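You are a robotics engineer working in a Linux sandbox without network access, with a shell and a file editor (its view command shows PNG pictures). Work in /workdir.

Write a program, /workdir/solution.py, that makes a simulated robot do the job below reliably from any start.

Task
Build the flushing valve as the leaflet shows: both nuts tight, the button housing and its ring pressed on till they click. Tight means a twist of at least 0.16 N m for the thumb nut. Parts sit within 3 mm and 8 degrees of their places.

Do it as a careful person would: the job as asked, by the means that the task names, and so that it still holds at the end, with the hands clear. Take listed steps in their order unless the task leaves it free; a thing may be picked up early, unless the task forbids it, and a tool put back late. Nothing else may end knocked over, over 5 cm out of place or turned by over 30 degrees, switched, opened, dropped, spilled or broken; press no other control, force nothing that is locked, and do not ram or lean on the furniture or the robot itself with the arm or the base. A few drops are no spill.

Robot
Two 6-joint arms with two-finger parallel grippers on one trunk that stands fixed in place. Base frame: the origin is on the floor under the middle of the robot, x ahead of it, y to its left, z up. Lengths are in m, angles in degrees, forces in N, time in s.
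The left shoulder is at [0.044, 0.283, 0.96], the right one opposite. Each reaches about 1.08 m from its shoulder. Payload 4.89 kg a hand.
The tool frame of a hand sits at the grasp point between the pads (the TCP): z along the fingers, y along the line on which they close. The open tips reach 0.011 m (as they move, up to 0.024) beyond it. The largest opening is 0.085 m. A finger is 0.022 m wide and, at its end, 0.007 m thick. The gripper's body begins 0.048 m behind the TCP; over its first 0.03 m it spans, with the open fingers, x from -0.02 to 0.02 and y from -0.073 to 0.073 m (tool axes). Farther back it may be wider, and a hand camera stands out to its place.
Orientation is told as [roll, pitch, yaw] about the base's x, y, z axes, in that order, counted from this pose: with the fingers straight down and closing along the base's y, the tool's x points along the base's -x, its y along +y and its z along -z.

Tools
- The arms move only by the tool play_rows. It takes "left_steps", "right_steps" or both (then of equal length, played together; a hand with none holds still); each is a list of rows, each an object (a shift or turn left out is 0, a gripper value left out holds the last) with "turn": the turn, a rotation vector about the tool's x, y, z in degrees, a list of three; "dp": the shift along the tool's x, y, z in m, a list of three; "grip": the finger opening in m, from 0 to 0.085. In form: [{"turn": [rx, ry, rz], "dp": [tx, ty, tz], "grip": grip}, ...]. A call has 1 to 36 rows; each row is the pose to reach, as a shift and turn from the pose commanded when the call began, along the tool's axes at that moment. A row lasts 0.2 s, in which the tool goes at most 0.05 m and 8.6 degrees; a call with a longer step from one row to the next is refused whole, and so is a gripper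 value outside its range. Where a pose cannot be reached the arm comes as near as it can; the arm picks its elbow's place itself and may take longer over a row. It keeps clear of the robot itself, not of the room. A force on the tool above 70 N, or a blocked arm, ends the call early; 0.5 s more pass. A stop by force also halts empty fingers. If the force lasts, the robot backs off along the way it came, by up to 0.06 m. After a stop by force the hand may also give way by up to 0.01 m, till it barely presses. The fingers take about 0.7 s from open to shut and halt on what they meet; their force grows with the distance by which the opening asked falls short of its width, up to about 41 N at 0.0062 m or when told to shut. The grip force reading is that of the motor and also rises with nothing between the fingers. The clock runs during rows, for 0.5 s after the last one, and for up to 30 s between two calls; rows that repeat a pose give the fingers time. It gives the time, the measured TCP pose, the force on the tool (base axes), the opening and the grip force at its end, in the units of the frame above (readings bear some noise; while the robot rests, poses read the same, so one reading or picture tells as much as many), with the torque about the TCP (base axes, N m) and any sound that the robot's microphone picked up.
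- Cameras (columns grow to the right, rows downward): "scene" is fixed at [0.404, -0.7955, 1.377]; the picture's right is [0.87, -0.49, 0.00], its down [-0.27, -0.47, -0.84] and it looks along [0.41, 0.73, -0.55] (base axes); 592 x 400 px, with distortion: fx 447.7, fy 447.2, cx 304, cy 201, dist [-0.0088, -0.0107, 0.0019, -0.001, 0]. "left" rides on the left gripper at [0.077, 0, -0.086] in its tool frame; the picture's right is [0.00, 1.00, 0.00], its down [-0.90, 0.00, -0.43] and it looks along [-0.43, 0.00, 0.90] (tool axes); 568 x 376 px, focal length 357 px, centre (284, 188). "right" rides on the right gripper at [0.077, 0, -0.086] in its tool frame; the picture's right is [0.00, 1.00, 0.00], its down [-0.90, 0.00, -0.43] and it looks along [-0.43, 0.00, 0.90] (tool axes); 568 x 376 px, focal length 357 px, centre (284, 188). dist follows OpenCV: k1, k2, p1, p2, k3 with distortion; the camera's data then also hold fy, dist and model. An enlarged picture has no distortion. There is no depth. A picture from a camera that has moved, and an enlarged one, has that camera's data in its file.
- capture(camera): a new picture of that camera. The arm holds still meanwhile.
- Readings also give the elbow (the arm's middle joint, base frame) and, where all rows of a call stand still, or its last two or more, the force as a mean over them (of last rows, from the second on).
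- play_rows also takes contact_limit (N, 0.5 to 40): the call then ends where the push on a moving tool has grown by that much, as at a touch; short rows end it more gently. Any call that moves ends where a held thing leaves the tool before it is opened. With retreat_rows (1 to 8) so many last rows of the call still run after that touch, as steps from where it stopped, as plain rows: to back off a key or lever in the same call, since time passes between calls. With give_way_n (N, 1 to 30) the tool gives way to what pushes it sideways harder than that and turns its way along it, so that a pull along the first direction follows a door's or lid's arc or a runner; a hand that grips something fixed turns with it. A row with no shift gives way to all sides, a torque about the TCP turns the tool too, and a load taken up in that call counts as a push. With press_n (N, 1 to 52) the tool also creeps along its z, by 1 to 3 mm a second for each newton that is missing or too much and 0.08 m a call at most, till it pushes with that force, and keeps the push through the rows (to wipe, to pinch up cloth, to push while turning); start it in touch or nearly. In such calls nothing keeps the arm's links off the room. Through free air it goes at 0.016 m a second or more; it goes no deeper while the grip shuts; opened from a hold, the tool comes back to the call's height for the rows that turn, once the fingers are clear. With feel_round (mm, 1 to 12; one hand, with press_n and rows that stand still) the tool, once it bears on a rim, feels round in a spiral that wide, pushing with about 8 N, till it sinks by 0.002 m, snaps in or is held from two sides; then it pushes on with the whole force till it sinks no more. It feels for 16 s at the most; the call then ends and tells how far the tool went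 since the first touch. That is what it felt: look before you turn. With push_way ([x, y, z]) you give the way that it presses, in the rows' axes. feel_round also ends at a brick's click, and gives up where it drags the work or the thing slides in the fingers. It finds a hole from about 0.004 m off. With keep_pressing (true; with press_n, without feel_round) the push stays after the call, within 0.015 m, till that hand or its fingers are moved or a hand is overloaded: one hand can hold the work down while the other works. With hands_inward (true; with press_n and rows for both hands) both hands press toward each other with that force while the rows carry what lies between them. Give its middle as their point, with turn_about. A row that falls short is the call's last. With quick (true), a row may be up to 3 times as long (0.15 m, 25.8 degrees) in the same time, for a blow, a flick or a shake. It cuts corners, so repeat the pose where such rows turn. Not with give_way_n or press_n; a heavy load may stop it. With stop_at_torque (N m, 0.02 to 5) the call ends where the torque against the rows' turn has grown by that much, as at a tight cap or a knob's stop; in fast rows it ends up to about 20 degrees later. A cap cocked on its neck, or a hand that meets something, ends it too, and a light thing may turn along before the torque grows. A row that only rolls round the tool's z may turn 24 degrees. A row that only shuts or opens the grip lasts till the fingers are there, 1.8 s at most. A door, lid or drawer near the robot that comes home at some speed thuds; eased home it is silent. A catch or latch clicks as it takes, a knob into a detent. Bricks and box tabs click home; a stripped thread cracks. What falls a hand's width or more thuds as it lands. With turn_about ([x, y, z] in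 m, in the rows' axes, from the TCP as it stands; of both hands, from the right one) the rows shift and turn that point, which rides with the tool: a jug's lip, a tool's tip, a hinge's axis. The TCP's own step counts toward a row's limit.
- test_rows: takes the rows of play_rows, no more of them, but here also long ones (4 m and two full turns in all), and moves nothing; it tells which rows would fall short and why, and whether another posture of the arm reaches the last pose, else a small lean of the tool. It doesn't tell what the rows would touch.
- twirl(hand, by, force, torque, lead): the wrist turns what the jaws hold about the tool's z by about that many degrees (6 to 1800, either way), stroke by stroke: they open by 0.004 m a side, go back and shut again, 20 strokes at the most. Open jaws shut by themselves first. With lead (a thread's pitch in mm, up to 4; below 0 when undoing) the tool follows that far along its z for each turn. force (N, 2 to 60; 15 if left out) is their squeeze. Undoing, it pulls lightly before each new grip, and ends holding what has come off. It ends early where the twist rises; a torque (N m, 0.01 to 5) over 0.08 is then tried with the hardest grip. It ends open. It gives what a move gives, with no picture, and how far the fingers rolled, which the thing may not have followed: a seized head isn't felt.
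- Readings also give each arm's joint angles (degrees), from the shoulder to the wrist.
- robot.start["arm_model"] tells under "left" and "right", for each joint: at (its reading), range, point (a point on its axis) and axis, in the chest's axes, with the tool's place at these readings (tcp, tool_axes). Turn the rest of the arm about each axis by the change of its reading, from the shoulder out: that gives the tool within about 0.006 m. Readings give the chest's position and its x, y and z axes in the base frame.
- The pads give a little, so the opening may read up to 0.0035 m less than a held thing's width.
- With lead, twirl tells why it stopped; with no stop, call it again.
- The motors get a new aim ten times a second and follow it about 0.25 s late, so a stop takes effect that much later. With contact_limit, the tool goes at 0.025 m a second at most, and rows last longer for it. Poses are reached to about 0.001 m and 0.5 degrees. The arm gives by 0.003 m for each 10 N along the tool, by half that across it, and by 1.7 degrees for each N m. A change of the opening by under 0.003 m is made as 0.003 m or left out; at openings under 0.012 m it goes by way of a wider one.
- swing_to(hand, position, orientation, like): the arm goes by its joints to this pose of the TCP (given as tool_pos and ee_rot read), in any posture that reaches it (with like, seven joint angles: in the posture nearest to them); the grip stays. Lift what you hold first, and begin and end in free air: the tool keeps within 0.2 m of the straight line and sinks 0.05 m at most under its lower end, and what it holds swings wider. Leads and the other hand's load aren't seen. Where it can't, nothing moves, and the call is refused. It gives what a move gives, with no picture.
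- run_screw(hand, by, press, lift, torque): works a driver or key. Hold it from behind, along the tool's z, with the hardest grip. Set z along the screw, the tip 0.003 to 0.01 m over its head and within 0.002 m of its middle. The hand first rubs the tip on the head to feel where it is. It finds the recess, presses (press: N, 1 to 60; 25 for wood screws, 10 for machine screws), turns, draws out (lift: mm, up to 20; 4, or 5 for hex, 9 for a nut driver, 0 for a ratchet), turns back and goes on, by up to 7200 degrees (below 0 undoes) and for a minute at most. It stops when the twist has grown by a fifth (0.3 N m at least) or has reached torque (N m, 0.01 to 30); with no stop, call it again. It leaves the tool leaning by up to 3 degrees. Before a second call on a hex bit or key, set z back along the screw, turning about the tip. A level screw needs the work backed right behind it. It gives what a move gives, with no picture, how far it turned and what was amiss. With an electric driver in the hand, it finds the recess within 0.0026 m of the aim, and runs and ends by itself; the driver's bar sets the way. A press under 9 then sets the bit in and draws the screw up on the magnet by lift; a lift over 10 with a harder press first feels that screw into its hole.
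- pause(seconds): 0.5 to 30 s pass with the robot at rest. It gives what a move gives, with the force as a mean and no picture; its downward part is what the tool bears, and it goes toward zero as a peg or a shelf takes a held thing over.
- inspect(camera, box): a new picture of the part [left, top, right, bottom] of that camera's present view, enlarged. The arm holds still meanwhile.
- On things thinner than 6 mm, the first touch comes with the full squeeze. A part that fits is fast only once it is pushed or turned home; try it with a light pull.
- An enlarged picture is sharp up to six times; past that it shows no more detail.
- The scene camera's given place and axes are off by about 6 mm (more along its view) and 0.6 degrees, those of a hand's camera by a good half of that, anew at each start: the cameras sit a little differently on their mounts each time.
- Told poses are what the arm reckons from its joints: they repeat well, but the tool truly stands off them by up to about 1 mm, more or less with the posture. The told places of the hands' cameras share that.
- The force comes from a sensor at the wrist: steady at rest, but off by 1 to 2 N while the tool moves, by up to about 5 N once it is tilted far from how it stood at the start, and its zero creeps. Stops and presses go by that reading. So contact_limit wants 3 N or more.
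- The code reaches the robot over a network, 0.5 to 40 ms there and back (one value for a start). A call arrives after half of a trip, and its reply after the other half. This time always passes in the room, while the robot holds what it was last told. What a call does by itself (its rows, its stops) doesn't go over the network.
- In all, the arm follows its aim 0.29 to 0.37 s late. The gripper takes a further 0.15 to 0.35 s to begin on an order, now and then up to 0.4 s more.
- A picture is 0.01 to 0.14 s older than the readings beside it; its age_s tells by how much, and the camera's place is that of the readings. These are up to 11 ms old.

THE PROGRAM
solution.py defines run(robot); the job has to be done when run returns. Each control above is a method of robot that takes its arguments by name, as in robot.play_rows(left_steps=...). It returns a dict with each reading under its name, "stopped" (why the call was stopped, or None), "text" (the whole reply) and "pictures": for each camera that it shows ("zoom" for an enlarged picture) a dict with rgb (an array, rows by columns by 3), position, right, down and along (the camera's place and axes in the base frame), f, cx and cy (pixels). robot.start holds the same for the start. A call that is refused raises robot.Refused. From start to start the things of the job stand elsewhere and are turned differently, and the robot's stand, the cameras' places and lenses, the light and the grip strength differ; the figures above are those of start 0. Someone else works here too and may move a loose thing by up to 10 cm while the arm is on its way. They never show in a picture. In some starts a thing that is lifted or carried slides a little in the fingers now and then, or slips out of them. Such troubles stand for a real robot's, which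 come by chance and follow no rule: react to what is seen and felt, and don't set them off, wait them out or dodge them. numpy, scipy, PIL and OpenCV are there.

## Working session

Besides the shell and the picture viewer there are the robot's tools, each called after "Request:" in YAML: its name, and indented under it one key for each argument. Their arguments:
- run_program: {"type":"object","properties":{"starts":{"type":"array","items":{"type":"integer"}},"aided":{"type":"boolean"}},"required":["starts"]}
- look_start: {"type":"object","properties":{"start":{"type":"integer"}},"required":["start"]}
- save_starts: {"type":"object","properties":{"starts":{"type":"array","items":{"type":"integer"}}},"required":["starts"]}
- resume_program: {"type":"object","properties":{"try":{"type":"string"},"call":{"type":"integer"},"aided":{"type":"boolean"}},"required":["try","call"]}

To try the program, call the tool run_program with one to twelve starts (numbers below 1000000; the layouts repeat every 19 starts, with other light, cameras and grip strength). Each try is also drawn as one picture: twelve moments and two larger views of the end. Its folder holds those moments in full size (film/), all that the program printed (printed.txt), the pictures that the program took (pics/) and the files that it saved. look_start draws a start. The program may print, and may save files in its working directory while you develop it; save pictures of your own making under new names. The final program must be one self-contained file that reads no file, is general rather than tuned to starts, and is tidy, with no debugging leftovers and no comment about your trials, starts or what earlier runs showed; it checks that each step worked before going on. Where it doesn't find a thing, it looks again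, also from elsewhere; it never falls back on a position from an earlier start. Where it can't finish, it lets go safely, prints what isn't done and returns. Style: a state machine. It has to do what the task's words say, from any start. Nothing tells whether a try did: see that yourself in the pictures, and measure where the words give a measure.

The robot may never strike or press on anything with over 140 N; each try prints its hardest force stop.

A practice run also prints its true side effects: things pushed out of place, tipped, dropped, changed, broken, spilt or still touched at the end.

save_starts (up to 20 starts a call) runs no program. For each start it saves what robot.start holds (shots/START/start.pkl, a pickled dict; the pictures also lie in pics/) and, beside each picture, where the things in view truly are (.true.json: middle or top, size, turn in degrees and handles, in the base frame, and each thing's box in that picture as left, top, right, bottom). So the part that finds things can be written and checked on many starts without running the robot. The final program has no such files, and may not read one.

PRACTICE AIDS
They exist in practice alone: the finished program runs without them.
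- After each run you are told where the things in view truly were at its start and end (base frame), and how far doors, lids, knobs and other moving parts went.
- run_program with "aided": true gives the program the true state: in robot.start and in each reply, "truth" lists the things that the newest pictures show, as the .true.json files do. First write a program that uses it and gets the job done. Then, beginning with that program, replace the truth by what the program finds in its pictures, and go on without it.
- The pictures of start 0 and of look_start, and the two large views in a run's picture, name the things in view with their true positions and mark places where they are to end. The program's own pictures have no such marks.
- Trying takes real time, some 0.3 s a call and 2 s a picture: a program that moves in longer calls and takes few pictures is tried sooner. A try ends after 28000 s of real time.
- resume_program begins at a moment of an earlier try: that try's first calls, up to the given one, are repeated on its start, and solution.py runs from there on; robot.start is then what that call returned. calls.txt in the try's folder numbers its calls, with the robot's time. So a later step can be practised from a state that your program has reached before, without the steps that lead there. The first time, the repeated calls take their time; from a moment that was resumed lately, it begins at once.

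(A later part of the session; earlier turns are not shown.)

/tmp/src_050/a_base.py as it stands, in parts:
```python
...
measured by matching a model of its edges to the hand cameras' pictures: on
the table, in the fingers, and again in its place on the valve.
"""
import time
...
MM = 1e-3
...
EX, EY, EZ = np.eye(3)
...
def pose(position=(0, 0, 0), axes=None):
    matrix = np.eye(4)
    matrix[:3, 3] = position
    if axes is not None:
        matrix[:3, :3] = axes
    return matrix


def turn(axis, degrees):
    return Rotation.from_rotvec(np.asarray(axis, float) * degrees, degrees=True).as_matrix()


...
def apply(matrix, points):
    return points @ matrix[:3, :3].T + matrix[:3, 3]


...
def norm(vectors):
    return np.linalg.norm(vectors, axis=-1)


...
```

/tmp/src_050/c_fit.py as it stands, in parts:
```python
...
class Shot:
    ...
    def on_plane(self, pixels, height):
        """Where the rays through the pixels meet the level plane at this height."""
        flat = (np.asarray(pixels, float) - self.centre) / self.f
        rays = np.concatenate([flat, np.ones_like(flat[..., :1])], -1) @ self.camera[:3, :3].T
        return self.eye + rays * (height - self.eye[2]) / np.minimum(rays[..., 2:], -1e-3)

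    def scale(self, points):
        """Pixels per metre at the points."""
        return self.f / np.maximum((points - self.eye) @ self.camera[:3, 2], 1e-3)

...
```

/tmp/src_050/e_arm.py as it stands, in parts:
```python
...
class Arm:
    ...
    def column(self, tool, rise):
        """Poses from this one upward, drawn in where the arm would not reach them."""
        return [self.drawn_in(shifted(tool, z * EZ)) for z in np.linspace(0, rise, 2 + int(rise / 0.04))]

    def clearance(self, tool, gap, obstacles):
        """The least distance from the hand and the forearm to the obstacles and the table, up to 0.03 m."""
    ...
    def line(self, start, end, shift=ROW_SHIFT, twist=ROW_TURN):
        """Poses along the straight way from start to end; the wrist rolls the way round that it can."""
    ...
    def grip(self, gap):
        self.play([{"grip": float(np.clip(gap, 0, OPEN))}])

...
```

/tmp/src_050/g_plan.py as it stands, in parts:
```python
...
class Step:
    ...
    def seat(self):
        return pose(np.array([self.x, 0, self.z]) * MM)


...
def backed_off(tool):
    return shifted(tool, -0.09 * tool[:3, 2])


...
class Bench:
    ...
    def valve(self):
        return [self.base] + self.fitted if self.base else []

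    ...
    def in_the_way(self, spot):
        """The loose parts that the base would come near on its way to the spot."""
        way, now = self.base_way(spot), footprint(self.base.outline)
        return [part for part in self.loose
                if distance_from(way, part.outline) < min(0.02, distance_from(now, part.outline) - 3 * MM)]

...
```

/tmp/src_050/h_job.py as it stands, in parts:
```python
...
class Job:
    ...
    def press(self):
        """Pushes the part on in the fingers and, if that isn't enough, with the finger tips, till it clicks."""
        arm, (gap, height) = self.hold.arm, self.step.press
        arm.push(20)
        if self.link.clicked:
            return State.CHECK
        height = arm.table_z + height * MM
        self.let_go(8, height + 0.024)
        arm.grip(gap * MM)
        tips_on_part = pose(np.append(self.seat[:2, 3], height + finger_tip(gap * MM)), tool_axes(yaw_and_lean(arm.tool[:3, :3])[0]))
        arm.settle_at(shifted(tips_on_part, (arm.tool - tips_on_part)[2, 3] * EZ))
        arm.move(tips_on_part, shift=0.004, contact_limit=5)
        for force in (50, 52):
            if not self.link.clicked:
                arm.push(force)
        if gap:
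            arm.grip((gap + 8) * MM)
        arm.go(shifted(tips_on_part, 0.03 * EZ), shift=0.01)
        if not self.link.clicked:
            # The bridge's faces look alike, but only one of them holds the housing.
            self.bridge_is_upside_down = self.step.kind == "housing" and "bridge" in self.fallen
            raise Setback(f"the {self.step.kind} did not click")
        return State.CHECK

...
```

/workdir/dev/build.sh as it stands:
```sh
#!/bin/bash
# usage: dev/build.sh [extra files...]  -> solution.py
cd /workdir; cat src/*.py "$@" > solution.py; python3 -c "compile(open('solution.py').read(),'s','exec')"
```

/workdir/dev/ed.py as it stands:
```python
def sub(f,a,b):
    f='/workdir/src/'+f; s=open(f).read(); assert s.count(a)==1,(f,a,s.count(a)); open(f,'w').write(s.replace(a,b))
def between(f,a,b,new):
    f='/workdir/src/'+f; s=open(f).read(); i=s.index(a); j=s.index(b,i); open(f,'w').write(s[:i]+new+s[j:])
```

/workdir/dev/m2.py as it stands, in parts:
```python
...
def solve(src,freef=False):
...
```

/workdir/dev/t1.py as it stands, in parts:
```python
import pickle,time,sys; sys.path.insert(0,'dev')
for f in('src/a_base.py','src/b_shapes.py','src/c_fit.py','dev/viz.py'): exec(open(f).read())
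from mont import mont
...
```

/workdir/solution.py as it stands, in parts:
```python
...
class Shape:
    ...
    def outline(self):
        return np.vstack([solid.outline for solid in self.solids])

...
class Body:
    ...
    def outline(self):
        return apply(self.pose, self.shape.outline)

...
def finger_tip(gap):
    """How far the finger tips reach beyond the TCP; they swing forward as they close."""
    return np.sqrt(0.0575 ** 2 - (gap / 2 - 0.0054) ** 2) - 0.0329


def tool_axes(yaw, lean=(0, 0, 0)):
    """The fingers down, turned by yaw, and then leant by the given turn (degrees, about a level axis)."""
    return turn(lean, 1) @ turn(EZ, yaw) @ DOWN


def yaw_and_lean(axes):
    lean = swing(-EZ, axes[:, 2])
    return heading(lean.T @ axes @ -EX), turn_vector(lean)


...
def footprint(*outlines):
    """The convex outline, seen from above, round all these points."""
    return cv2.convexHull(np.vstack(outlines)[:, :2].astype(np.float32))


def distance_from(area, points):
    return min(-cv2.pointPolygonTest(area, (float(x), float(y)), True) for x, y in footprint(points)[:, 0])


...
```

```bash
cd /workdir && sed -n 300,470p src/g_plan.py; sed -n 108,128p src/c_fit.py; grep -n "on_plane" -r src dev/*.py | head
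```

```text
                if self.room_to_come_down(hold, where, part.surface) > 2 * MM:
                    yield hold, where[:3, :3]

    def righting_holds(self, part, where):
        """Yields holds that stand a fallen part up, or get it a good way there."""
        if is_on_its_face(part.kind, where):
            return self.tipping_holds(part, where, min(180, 110 + tilt(where @ END_GRIPS[part.kind].frame)), END_GRIPS[part.kind])
        return self.tipping_holds(part, where, 0 if tilt(where) < 120 else SELF_RIGHTING.get(part.kind, 90))

    def hold_to_shift(self, part, base_spot, step=None):
        """A hold and a pose to which it can shift the part, if there are any. A fallen part is righted on the way,
        or else first brought to where that can be done."""
        ways = [self.standing_holds(part)] * int(tilt(part.pose) <= 30)
        if tilt(part.pose) > 10 and part.kind in PINCHES:
            ways += [self.righting_holds(part, part.pose), self.tipping_holds(part, part.pose, 90 * round(tilt(part.pose) / 90))]
        if part.lies and (grip := END_GRIPS.get(part.kind)):
            ways += [self.tipping_holds(part, part.pose, 180 * round(tilt(part.pose @ grip.frame) / 180), grip)]
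        elif part.lies and part.kind == "pipe":
            ways += [self.askew_holds(part)]
        for hold, axes in chain.from_iterable(for_a_while(10, way) for way in ways):
            where = self.free_place(hold, axes, base_spot, step)
            if where is not None:
                return hold, where
        return None

    def turning_holds(self, bridge, where):
        """Yields holds on the bridge, each with axes past the upright from which it falls onto its other face."""
        return self.tipping_holds(bridge, where, 115, GRIPS["bridge"][0])

    def hold_to_take_apart(self, part, base_spot):
        """A hold and a pose that take a part off the valve, if there are any.
        The bridge goes to where it can be turned over, and from there onto its other face."""
        builders, is_bridge = self.builders(base_spot), part.kind == "bridge"
        upright = self.holds(part, part.pose, builders, GRIPS[part.kind][0], 0, self.obstacles(but=[part]))
        turning = self.turning_holds(part, part.pose) if is_bridge and part.foot < TABLE_Z + 0.03 else ()
        return first((hold, where) for hold, axes in for_a_while(10, chain(turning, ((hold, np.eye(3)) for hold in upright)))
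                     for where in self.places(hold, axes, base_spot, builders)
                     if not is_bridge or tilt(where) > 90 or first(self.turning_holds(part, where)))

    def neighbours(self, part):
        near = [other for other in self.loose if other is not part and distance_from(footprint(part.outline), other.outline) < 0.08]
        return sorted(near, key=lambda other: norm(other.place - part.place))

    def way_in(self, hold, step):
        """The part's pose at its seat that leaves the hand most room, and a tool pose from which to aim at it."""
        arm, obstacles, ways = hold.arm, self.obstacles(but=[hold.part]), []
        radius = norm(hold.part.shape.outline[:, :2]).max()
        asides = [(0.02, 0.075, 0), (0.02, -0.075, 0)] if step.kind == "bridge" else [(radius + 0.012, 0, 0)]
        for yaw in range(0, 360, PERIODS.get(step.kind, 15)):
            seat = self.base.pose @ step.seat @ pose(axes=turn(EZ, yaw))
            seated = shifted(hold.tool_for(seat), step.drop * MM * EZ)
            over = shifted(hold.tool_for(seat), (self.valve_top + 0.018 - seat[2, 3]) * EZ)
            lookouts = [shifted(over, -(over[:3, :3] @ aside) * [1, 1, 0]) for aside in asides]
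            lookout = arm.drawn_in(max(lookouts, key=arm.reaches))
            if all(arm.reaches(tool) for tool in (lookout, over, seated)):
                room = min(arm.clearance(turned_about(seated, seat[:3, 3], turn(EZ, angle)), (hold.grip.width + 8) * MM, obstacles)
                           for angle in (TWIRL_STROKE if step.kind == "nut" else (0,)))
                ways.append((min(room, 0.008) - 1e-5 * abs(arm.posture(seated).roll), room, seat, lookout))
        ways = [way for way in ways if way[1] > 0.5 * MM]
        return max(ways, key=lambda way: way[0])[2:] if ways else None

    def base_way(self, spot):
        """The area that the base sweeps on its way to the spot."""
        return footprint(self.base.outline, self.base.outline + spot - self.base.place)

    def in_the_way(self, spot):
        """The loose parts that the base would come near on its way to the spot."""
        way, now = self.base_way(spot), footprint(self.base.outline)
        return [part for part in self.loose
                if distance_from(way, part.outline) < min(0.02, distance_from(now, part.outline) - 3 * MM)]

    def base_spot(self, away_from=None):
        """The spot within reach, or well away from a given part, where building the valve takes the fewest extra moves."""
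        def cost(spot):
            builders, blocking = self.builders(spot, 0.012), self.in_the_way(spot)
            far = [part for part in self.loose if part not in blocking
                   and all(arm.distance_to(part.place) > self.PICK_RADIUS for arm in builders)]
            way = norm(spot - self.base.place)
            return len(blocking) + len(far) + (way > 0) + 5 * way

        spots = [spot for spot in self.table.spots(self.base.place, 0.25, margin=0.09) if self.builders(spot, 0.012)]
        spots += [self.base.place] * bool(self.builders(self.base.place, 0.004))
        if away_from:
            spots = [spot for spot in spots if norm((spot - away_from.middle)[:2]) > 0.18 and away_from not in self.in_the_way(spot)]
        if not spots:
            raise Setback("the table has no spot for the base within reach")
        return min(spots, key=cost)

    def free_place(self, hold, axes, base_spot, step=None):
        """A pose near by, with these axes but for the yaw, at which the held part is out of the way and handy
        for an arm that builds. A fallen part may go anywhere if it can't be stood up there at once."""
        part = hold.part
        if tilt(axes) > 75:
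            return next((where for where in self.places(hold, axes, base_spot, self.arms)
                         if first(self.righting_holds(part, where))), None)
        handy = (where for where in self.places(hold, axes, base_spot, self.builders(base_spot))
                 if self.hold_to_fit(part, level(where, TABLE_Z), base_spot, step))
        return next(chain(handy, self.places(hold, axes, base_spot, self.arms) if tilt(part.pose) > 30 else ()), None)

    def places(self, hold, axes, base_spot, takers):
        """Yields the free poses that these arms reach, those first to which the part need not be lifted over anything tall."""
        part = hold.part
        radius = norm((apply(resting(part.kind, np.zeros(3), axes), part.shape.outline))[:, :2]).max()
        areas = [(footprint(other.outline), 0.03) for other in self.loose if other is not part]
        areas += [(self.base_way(base_spot), 0.03), (footprint(self.base.outline + base_spot - self.base.place), 0.05)]
        areas += [(footprint(part.middle[None] + np.eye(3) * MM), 0.03 - radius)]
        margin = radius + (0.03 if tilt(part.pose) < 30 else 0.09)
        obstacles = self.obstacles(but=[part])
        spots = (spot for spot in self.table.spots(part.middle, 0.6, margin)
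                 if any(arm.distance_to(spot) < self.PICK_RADIUS - 0.02 for arm in takers)
                 and hold.arm.distance_to(spot) < max(self.PICK_RADIUS, hold.arm.distance_to(part.middle))
                 and all(distance_from(area, spot[None]) > radius + berth for area, berth in areas))
        unturned = heading(hold.tool_for(part.pose)[:3, 1]) - heading(axes @ hold.in_hand[1, :3])
        tall, flat = obstacles[obstacles[:, 2] > TABLE_Z + 0.06], [1, 1, 0]
        spots = sorted(islice(spots, 0, 300, 7),
                       key=lambda spot: segment_distance(tall * flat, part.middle * flat, spot * flat) < radius + 0.03)
        for spot, yaw in for_a_while(5, product(spots, (0, 30, -30, 60, -60, 90, -90, 135, -135, 180))):
            where = resting(part.kind, spot, turn(EZ, unturned + yaw) @ axes)
            if self.room_to_come_down(hold, where, obstacles) > 0.008:
                yield where

    def drawn(self, hold, shift):
        """The base's pose once its held post has been drawn by this shift; it swings round behind the post."""
        post = apply(self.base.pose, hold.grip.x * MM * EX)
        before = np.radians(wrapped(heading(post - self.base.place) - heading(shift)))
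        after = 2 * np.arctan(np.tan(before / 2) * np.exp(-norm(shift) / self.SWING_LENGTH))
        return shifted(turned_about(self.base.pose, post, turn(EZ, np.degrees(after - before))), shift)

    def post_shift(self, hold, spot):
        """How far to draw the held post to get the base to the spot."""
        shift = np.zeros(3)
        for _ in range(4):
            shift = shift + (spot - self.drawn(hold, shift)[:3, 3]) * [1, 1, 0]
        return shift

    def base_hold(self, spot):
        """The roomiest hold on a post by which the base can be drawn to the spot, if there is one."""
        own, others = self.obstacles(but=self.loose), self.obstacles(but=self.valve)
        marked = []
        for arm, x, yaw, lean in product(self.arms, (45, -45), ANY_YAW, (30, 45, 60)):
            grip = Grip((yaw,), 14, 55, x, 16, deeper=5)
            hold = Hold(arm, self.base, grip, grip.in_hand(yaw, lean))
            start = hold.tool_for(self.base.pose)
            end, before = shifted(start, self.post_shift(hold, spot)), backed_off(start)
            if all(arm.reaches(tool, 0.005) for tool in (before, start, end)):
                but_post = own[(norm((own - apply(self.base.pose, x * MM * EX))[:, :2]) > 8 * MM) | (own[:, 2] > start[2, 3] + 0.02)]
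                room = min([arm.clearance(tool, grip.opening, but_post) for tool in arm.line(before, start, 0.03)]
                           + [arm.clearance(tool, grip.opening, own) for tool in arm.column(before, 0.2)]
                           + [arm.clearance(tool, grip.opening, others)
                              for tool in [*arm.column(before, 0.2), start, *arm.line(start, end), *arm.column(backed_off(end), 0.2)]])
                if room > 4 * MM:
                    leading = unit(spot - self.base.place) @ self.base.pose[:3, 0] * np.sign(x)
                    marked.append((min(room, 0.012) + 0.005 * leading - 1e-4 * lean - 0.02 * arm.posture(start).stretch, hold))
        return max(marked, key=lambda entry: entry[0])[1] if marked else None
        depthward = -((pixels - shot.centre) * normals).sum(1) / shot.f
        sideways = np.column_stack([normals, depthward]) @ shot.camera[:3, :3].T
        slopes = np.hstack([sideways @ frame, np.cross(points - pivot, sideways) @ frame])
        misses, weights, step = offsets / scale, np.clip(strengths / EDGE_STRENGTH - 0.7, 0, 1), np.zeros(6)
        for _ in range(6):
            trust = weights / (1 + ((misses - slopes @ step) / (0.4 * reach)) ** 2) / (0.6 * MM) ** 2
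            step = np.linalg.solve(slopes.T * trust @ slopes + np.diag(stiffness),
                                   slopes.T @ (trust * misses) - stiffness * moved)
        moved += step
        current = shifted(turned_about(current, pivot, Rotation.from_rotvec(frame @ step[3:]).as_matrix()),
                          frame @ step[:3])
    confirmed = (strengths > EDGE_STRENGTH) & (np.abs(offsets) < np.maximum(1.0, reach * scale))
    worst_direction = np.linalg.eigvals(np.linalg.solve(normals.T @ normals + np.eye(2), normals.T * confirmed @ normals)).real.min()
    facing = ~body.hides(apply(body.pose, body.shape.points), shot.eye)
    return Match(current, confirmed.mean(), unit(np.average(points, 0, weights + 1e-6) - shot.eye),
                 worst_direction * min(1, len(points) / (0.7 * facing.sum())))


def slide_search(shot, body, window, others=(), normal=EZ):
    """Slides the body's edges over the picture, up to window (m) each way.

src/c_fit.py:19:    def on_plane(self, pixels, height):
dev/good_033.py:307:    def on_plane(self, pixels, height):
dev/good_040.py:324:    def on_plane(self, pixels, height):
dev/good_047.py:324:    def on_plane(self, pixels, height):
```

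```bash
cd /workdir && sed -n 278,345p src/h_job.py; cat dev/ed.py; cat dev/ends.py; cat dev/sum.sh
```

```text
        """Far and awkward parts are brought near first, while the valve is still low."""
        bench, spot, step = self.bench, self.base_spot, self.step
        parts = [part for part in bench.loose if part.kind == step.kind]
        parts = [part for part in parts if bench.sits(part, step, step.near)] or parts
        if self.is_fitted(parts[0]):
            return self.count_as_fitted(parts[0])
        awkward = (part for part in bench.loose
                   if not bench.fitted and part not in parts and not bench.hold_to_fit(part, part.pose, spot))
        if shift := first(bench.hold_to_shift(part, spot) for part in awkward):
            self.hold, self.set_down_at = shift
            return self.with_true_camera(State.PICK)
        self.hold = first(bench.hold_to_fit(part, part.pose, spot, step) for part in parts)
        return self.with_true_camera(State.PICK) if self.hold else self.plan_to_shift(parts, step)

    def plan_to_turn_bridge(self):
        """Takes the valve apart down to the bridge, and turns that over on the table."""
        bench, step = self.bench, self.step
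        parts = [part for part in bench.loose
                 if part.kind == step.kind and (part.kind == "bridge" or bench.sits(part, step, step.near))]
        if not parts:
            bench.loose.append(bench.fitted.pop())
            return State.PLAN
        if not (shift := bench.hold_to_take_apart(parts[0], self.base_spot)):
            return self.plan_to_shift(parts)
        self.hold, self.set_down_at = shift
        return self.with_true_camera(State.PICK)

    def plan_to_shift(self, parts, step=None):
        """Shifts one of these parts, or else what keeps the hands from them: the valve or another part."""
        bench, spot = self.bench, self.base_spot
        shift = first(bench.hold_to_shift(part, spot, step) for part in parts)
        if not shift and step and norm((parts[0].middle - bench.base.place)[:2]) < 0.15:
            with suppress(Setback):
                self.base_spot = bench.base_spot(away_from=parts[0])
                return self.plan_for_base()
        shift = shift or first(bench.hold_to_shift(other, spot) for part in parts for other in bench.neighbours(part))
        if not shift:
            raise Setback("no hand gets at what is needed next")
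        self.hold, self.set_down_at = shift
        return self.with_true_camera(State.PICK)

    def with_true_camera(self, state):
        """That state, unless the hand's camera is yet to be calibrated, or can now be from nearer by."""
        arm = self.hold.arm
        can_do_better = arm.calibrated_from > Bench.BUILD_RADIUS >= arm.distance_to(self.bench.base.place)
        return State.CALIBRATE if arm.calibrated_from == np.inf or can_do_better else state

    def is_fitted(self, part):
        return not self.fastening and self.bench.sits(part, self.step, self.step.near if self.step.press else 2.5)

    def count_as_fitted(self, part):
        part.pose = level(part.pose, self.bench.base.place[2] + self.step.z * MM)
        self.bench.loose.remove(part)
        self.bench.fitted.append(part)
        self.hold, self.nut_is_tight, self.link.clicked = None, False, False
        return State.PLAN

    def survey(self):
        """Looks over the table from above till the base and all loose parts are found, each time from other places."""
        bench, found, views = self.bench, [], []
        elsewhere = 0.04 * direction(137 * self.searches) * (self.searches > 0)
        for stations, fallen in zip(self.SURVEY_ROUNDS, (self.fallen, set(TIPPED) if self.fallen else ())):
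            if bench.base:
                with suppress(Setback):
                    self.search_valve(found)
            for arm, (x, y, yaw) in product(self.arms, stations):
                station = pose(elsewhere + (x, arm.sign * y, self.SURVEY_HEIGHT), tool_axes(arm.sign * yaw))
                self.travel(arm, arm.drawn_in(station), OPEN)
def sub(f,a,b):
    f='/workdir/src/'+f; s=open(f).read(); assert s.count(a)==1,(f,a,s.count(a)); open(f,'w').write(s.replace(a,b))
def between(f,a,b,new):
    f='/workdir/src/'+f; s=open(f).read(); i=s.index(a); j=s.index(b,i); open(f,'w').write(s[:i]+new+s[j:])
# montage of the last ring pictures of a batch: dev/run.sh dev/ends.py PREFIX...
import glob,os
ims=[];tags=[]
for p in sys.argv[1:]:
    for d in sorted(glob.glob(f'/workdir/runs/{p}*')):
        r=os.path.basename(d)
        if not os.path.exists(d+'/shots.pkl'): continue
        S=load(r); e=[e for e in S if e['kind']=='housing']
        if e and 'Not done' not in open(d+'/printed.txt').read(): ims.append(e[-1]['rgb']); tags.append(r)
mont(ims,6 if len(ims)>12 else 4,'/tmp/m.png',tags,0.4 if len(ims)>12 else 0.55)
#!/bin/bash
# dev/sum.sh PREFIX : unusual events of all runs with that prefix
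cd /workdir/runs; for r in $1*; do echo "== $r $(tail -1 $r/log.txt | cut -c1-14)"; python3 - $r <<'P'
import sys,re
st=''
for l in open(sys.argv[1]+'/log.txt'):
    l=re.sub(r'  +',' ',l.strip()); h,b=l.split('] ',1); n=h.split('#')[1]
    if re.match(r'[A-Z_]{3,}\b',b) and not b.startswith('SETBACK'): st=b; continue
    out=None
    if b.startswith('SETBACK'): out=b[8:].split('; the comm')[0]
    elif ('left the tool' in b and 'PRESS ring' not in st) or 'thud' in b or 'crack' in b: out='LOST/THUD '+b[b.find(' z '):]
    elif b.startswith('in hand change'):
        v=[float(x) for x in re.findall(r'-?\d+\.\d*',b)]
        if max(map(abs,v[:3]))>1.8 or max(map(abs,v[3:6]))>2: out=b.split(' bias')[0]
    elif b.startswith('seated off'):
        v=[float(x) for x in re.findall(r'-?\d+\.\d*',b)]
        if max(map(abs,v))>2.0: out=b
    elif b.startswith('over seat'):
        v=float(b.split()[2]); k=' '.join(st.split()[1:-1])
        if v>{'seal':53,'large float':22,'nut':8.5,'ring':4,'housing':3}.get(k,1.5): out=b
    elif b.startswith('fit') and not st.startswith(('SURVEY',)):
        if float(re.search(r'sup (\S+)',b).group(1))<0.68: out=b.split(' d ')[0]
    elif 'feel_round' in b or ": 52" in b: out=b.split(' F ')[0]
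    if out: print(f'  #{n} {st}: {out}'[:170])
P
done
```

```bash
cd /workdir && PYTHONPATH=dev python3 - <<'P'
from ed import *
between('c_fit.py','    def on_plane(self','    def scale(self','')
sub('c_fit.py','''    worst_direction = np.linalg.eigvals(np.linalg.solve(normals.T @ normals + np.eye(2), normals.T * confirmed @ normals)).real.min()
''','''    confirmed_by_direction = np.linalg.solve(normals.T @ normals + np.eye(2), normals.T * confirmed @ normals)
    worst_direction = np.linalg.eigvals(confirmed_by_direction).real.min()
''')
sub('g_plan.py','''        near = [other for other in self.loose if other is not part and distance_from(footprint(part.outline), other.outline) < 0.08]
''','''        area = footprint(part.outline)
        near = [other for other in self.loose if other is not part and distance_from(area, other.outline) < 0.08]
''')
sub('g_plan.py','''        radius = norm(hold.part.shape.outline[:, :2]).max()
        asides''','''        radius, gap = norm(hold.part.shape.outline[:, :2]).max(), (hold.grip.width + 8) * MM
        asides''')
sub('g_plan.py','''turn(EZ, angle)), (hold.grip.width + 8) * MM, obstacles)
''','''turn(EZ, angle)), gap, obstacles)
''')
sub('g_plan.py','''            spots = [spot for spot in spots if norm((spot - away_from.middle)[:2]) > 0.18 and away_from not in self.in_the_way(spot)]
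''','''            spots = [spot for spot in spots
                     if norm((spot - away_from.middle)[:2]) > 0.18 and away_from not in self.in_the_way(spot)]
''')
sub('g_plan.py','''                but_post = own[(norm((own - apply(self.base.pose, x * MM * EX))[:, :2]) > 8 * MM) | (own[:, 2] > start[2, 3] + 0.02)]
                room = min([arm.clearance(tool, grip.opening, but_post) for tool in arm.line(before, start, 0.03)]
                           + [arm.clearance(tool, grip.opening, own) for tool in arm.column(before, 0.2)]
                           + [arm.clearance(tool, grip.opening, others)
                              for tool in [*arm.column(before, 0.2), start, *arm.line(start, end), *arm.column(backed_off(end), 0.2)]])
''','''                off_post = norm((own - apply(self.base.pose, x * MM * EX))[:, :2]) > 8 * MM
                but_post = own[off_post | (own[:, 2] > start[2, 3] + 0.02)]
                descent = arm.column(before, 0.2)
                whole_way = [*descent, start, *arm.line(start, end), *arm.column(backed_off(end), 0.2)]
                room = min([arm.clearance(tool, grip.opening, but_post) for tool in arm.line(before, start, 0.03)]
                           + [arm.clearance(tool, grip.opening, own) for tool in descent]
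                           + [arm.clearance(tool, grip.opening, others) for tool in whole_way])
''')
sub('h_job.py','''        tips_on_part = pose(np.append(self.seat[:2, 3], height + finger_tip(gap * MM)), tool_axes(yaw_and_lean(arm.tool[:3, :3])[0]))
''','''        upright = tool_axes(yaw_and_lean(arm.tool[:3, :3])[0])
        tips_on_part = pose(np.append(self.seat[:2, 3], height + finger_tip(gap * MM)), upright)
''')
sub('a_base.py','''the table, in the fingers, and again in its place on the valve.
''','''the table, in the fingers, and again in its place on the valve. After any
setback the table is surveyed anew, and a part that has fallen is stood up.
''')
P
awk 'length>130{print FILENAME":"FNR": "$0}' src/*.py; grep -n "def column" -A8 src/e_arm.py; dev/build.sh; python3 -m pyflakes solution.py 2>&1 | head; time dev/dry.sh | tail -30
```

```text
98:    def column(self, tool, rise):
99-        """Poses from this one upward, drawn in where the arm would not reach them."""
100-        return [self.drawn_in(shifted(tool, z * EZ)) for z in np.linspace(0, rise, 2 + int(rise / 0.04))]
101-
102-    def clearance(self, tool, gap, obstacles):
103-        """The least distance from the hand and the forearm to the obstacles and the table, up to 0.03 m."""
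104-        boxes = np.vstack([finger_boxes(gap), PALM_BOXES])
105-        corners, bones = box_corners(boxes), self.posture(tool).bones
106-        near = apply(inverse(tool), obstacles)
python3.13: No module named pyflakes
0 n=12; cal l0.86; pipe:l0 g0 t0>0 17cm; large float:l0 g0 t0>0 27cm; drag l45 [-16. -15.]; cal l0.77; cal r0.82 1.5s
1 n=12; cal r0.80; small float:r15 g0 t0>0 7cm; large button:r15 g0 t0>0 29cm; cal l0.95; seal:l0 g0 t0>0 20cm 0.7s
2 n=12; cal r0.97; seal:r0 g0 t0>0 25cm; large button:r0 g0 t0>0 9cm; drag r60 [-22.  -2.]; cal r0.75; cal l0.82 1.4s
3 n=12; cal l0.93; pipe:l15 g0 t0>0 16cm; large float:l0 g0 t0>0 17cm; cal r0.82; bridge:r15 g0 t0>0 33cm; small button:r15 g0 t0>0 6cm; housing:r15 g0 t0>0 17cm 0.4s
4 n=12; cal l1.04; small float:l0 g0 t0>0 8cm; drag l60 [-19.  11.]; cal l0.82; cal r0.81 1.2s
5 n=12; cal r0.86; drag r60 [-5. -0.]; cal r0.81; large float:r15 g0 t0>0 7cm 1.5s
6 n=12; cal r0.84; pipe:r0 g0 t0>0 28cm; small button:r0 g0 t0>0 12cm; drag r60 [-9.  6.]; cal l0.82; large button:l30 g0 t0>0 13cm; cal r0.79 2.2s
7 n=12; cal l0.97; small float:l0 g0 t0>0 22cm; cal r0.91; nut:r0 g0 t0>0 7cm; drag r60 [-14.   7.]; cal l0.82; pipe:l15 g0 t0>0 5cm; cal r0.82 1.7s
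8 n=12; cal l0.91; small button:l0 g0 t0>0 14cm; cal r0.94; nut:r0 g0 t0>0 6cm; drag r60 [-13.  -3.]; cal l0.82; pipe:l15 g0 t0>0 4cm; cal r0.82; bridge:r15 g0 t0>0 20cm 1.9s
9 n=12; cal r0.84; drag r60 [-1. -1.]; cal l1.00; pipe:l45 g0 t0>0 24cm; cal r0.82 2.0s
10 n=12; cal l0.85; pipe:l30 g0 t0>0 22cm; small float:l0 g0 t0>0 14cm; cal r0.71; seal:r45 g0 t0>0 29cm 0.9s
11 n=12; cal l0.89; small button:l0 g0 t0>0 22cm; drag l60 [-14.   1.]; cal l0.77; cal r0.82 2.0s
12 n=12; cal r0.79; bridge:r30 g1 t0>0 11cm; small button:r30 g0 t0>0 16cm; cal l0.76; seal:l15 g0 t0>0 9cm 0.4s
13 n=12; cal l0.90; large button:l0 g0 t0>0 10cm; cal r0.81; drag r60 [-6.  6.]; bridge:r15 g0 t0>0 5cm; cal l0.82; nut:l30 g0 t0>0 14cm; nut:r45 g0 t0>0 18cm 2.2s
14 n=12; cal l0.92; drag l60 [-17.   3.]; cal r0.82; small button:r15 g0 t0>0 5cm; cal l0.75 2.1s
15 n=12; cal l0.84; drag l60 [-3.  0.]; cal l0.81; pipe:l30 g0 t0>0 14cm; bridge:l45 g1 t0>0 31cm; cal r0.94; housing:r0 g0 t0>0 6cm 2.4s
16 n=12; cal r0.89; small float:r0 g0 t0>0 11cm; drag r60 [-7. -2.]; cal l0.96; pipe:l0 g0 t0>0 15cm; cal r0.82; bridge:r0 g2 t0>0 6cm 1.5s
17 n=12; cal l1.05; seal:l0 g0 t0>0 12cm; pipe:l15 g0 t0>0 6cm; cal r0.92; drag r60 [-18.  16.]; cal l0.81; nut:l15 g0 t0>0 14cm; cal r0.81 1.3s
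18 n=12; cal r0.93; drag r60 [-9. -9.]; cal l0.94; large float:l0 g0 t0>0 18cm; cal r0.81; small button:r0 g0 t0>0 5cm 1.9s
real	0m48.774s
user	1m35.736s
sys	0m0.872s
```

```bash
cd /workdir && dev/build.sh && cp -r src /tmp/src_051 && cp solution.py dev/final_051.py && wc -l solution.py && python3 - <<'P'
import ast,sys
src=open('/workdir/solution.py').read()
t=ast.parse(src)
names=[n.name for n in ast.walk(t) if isinstance(n,(ast.FunctionDef,ast.ClassDef))]
import re
for n in sorted(set(names)):
    if len(re.findall(r'\b'+n+r'\b',src))<2 and not n.startswith('__'): print('once:',n)
for n in t.body:
    if isinstance(n,(ast.Import,ast.ImportFrom)):
        for a in n.names:
            k=(a.asname or a.name)
            if len(re.findall(r'\b'+k+r'\b',src))<2: print('unused import',k)
    if isinstance(n,ast.Assign):
        for x in ast.walk(n.targets[0]):
            if isinstance(x,ast.Name) and len(re.findall(r'\b'+x.id+r'\b',src))<2: print('unused const',x.id)
P
grep -n "open(\|pickle\|truth" solution.py
```

```text
2074 solution.py
once: calibrate
once: check
once: draw_base
once: finish
once: recover
once: set_down
once: take_off
once: tighten
```

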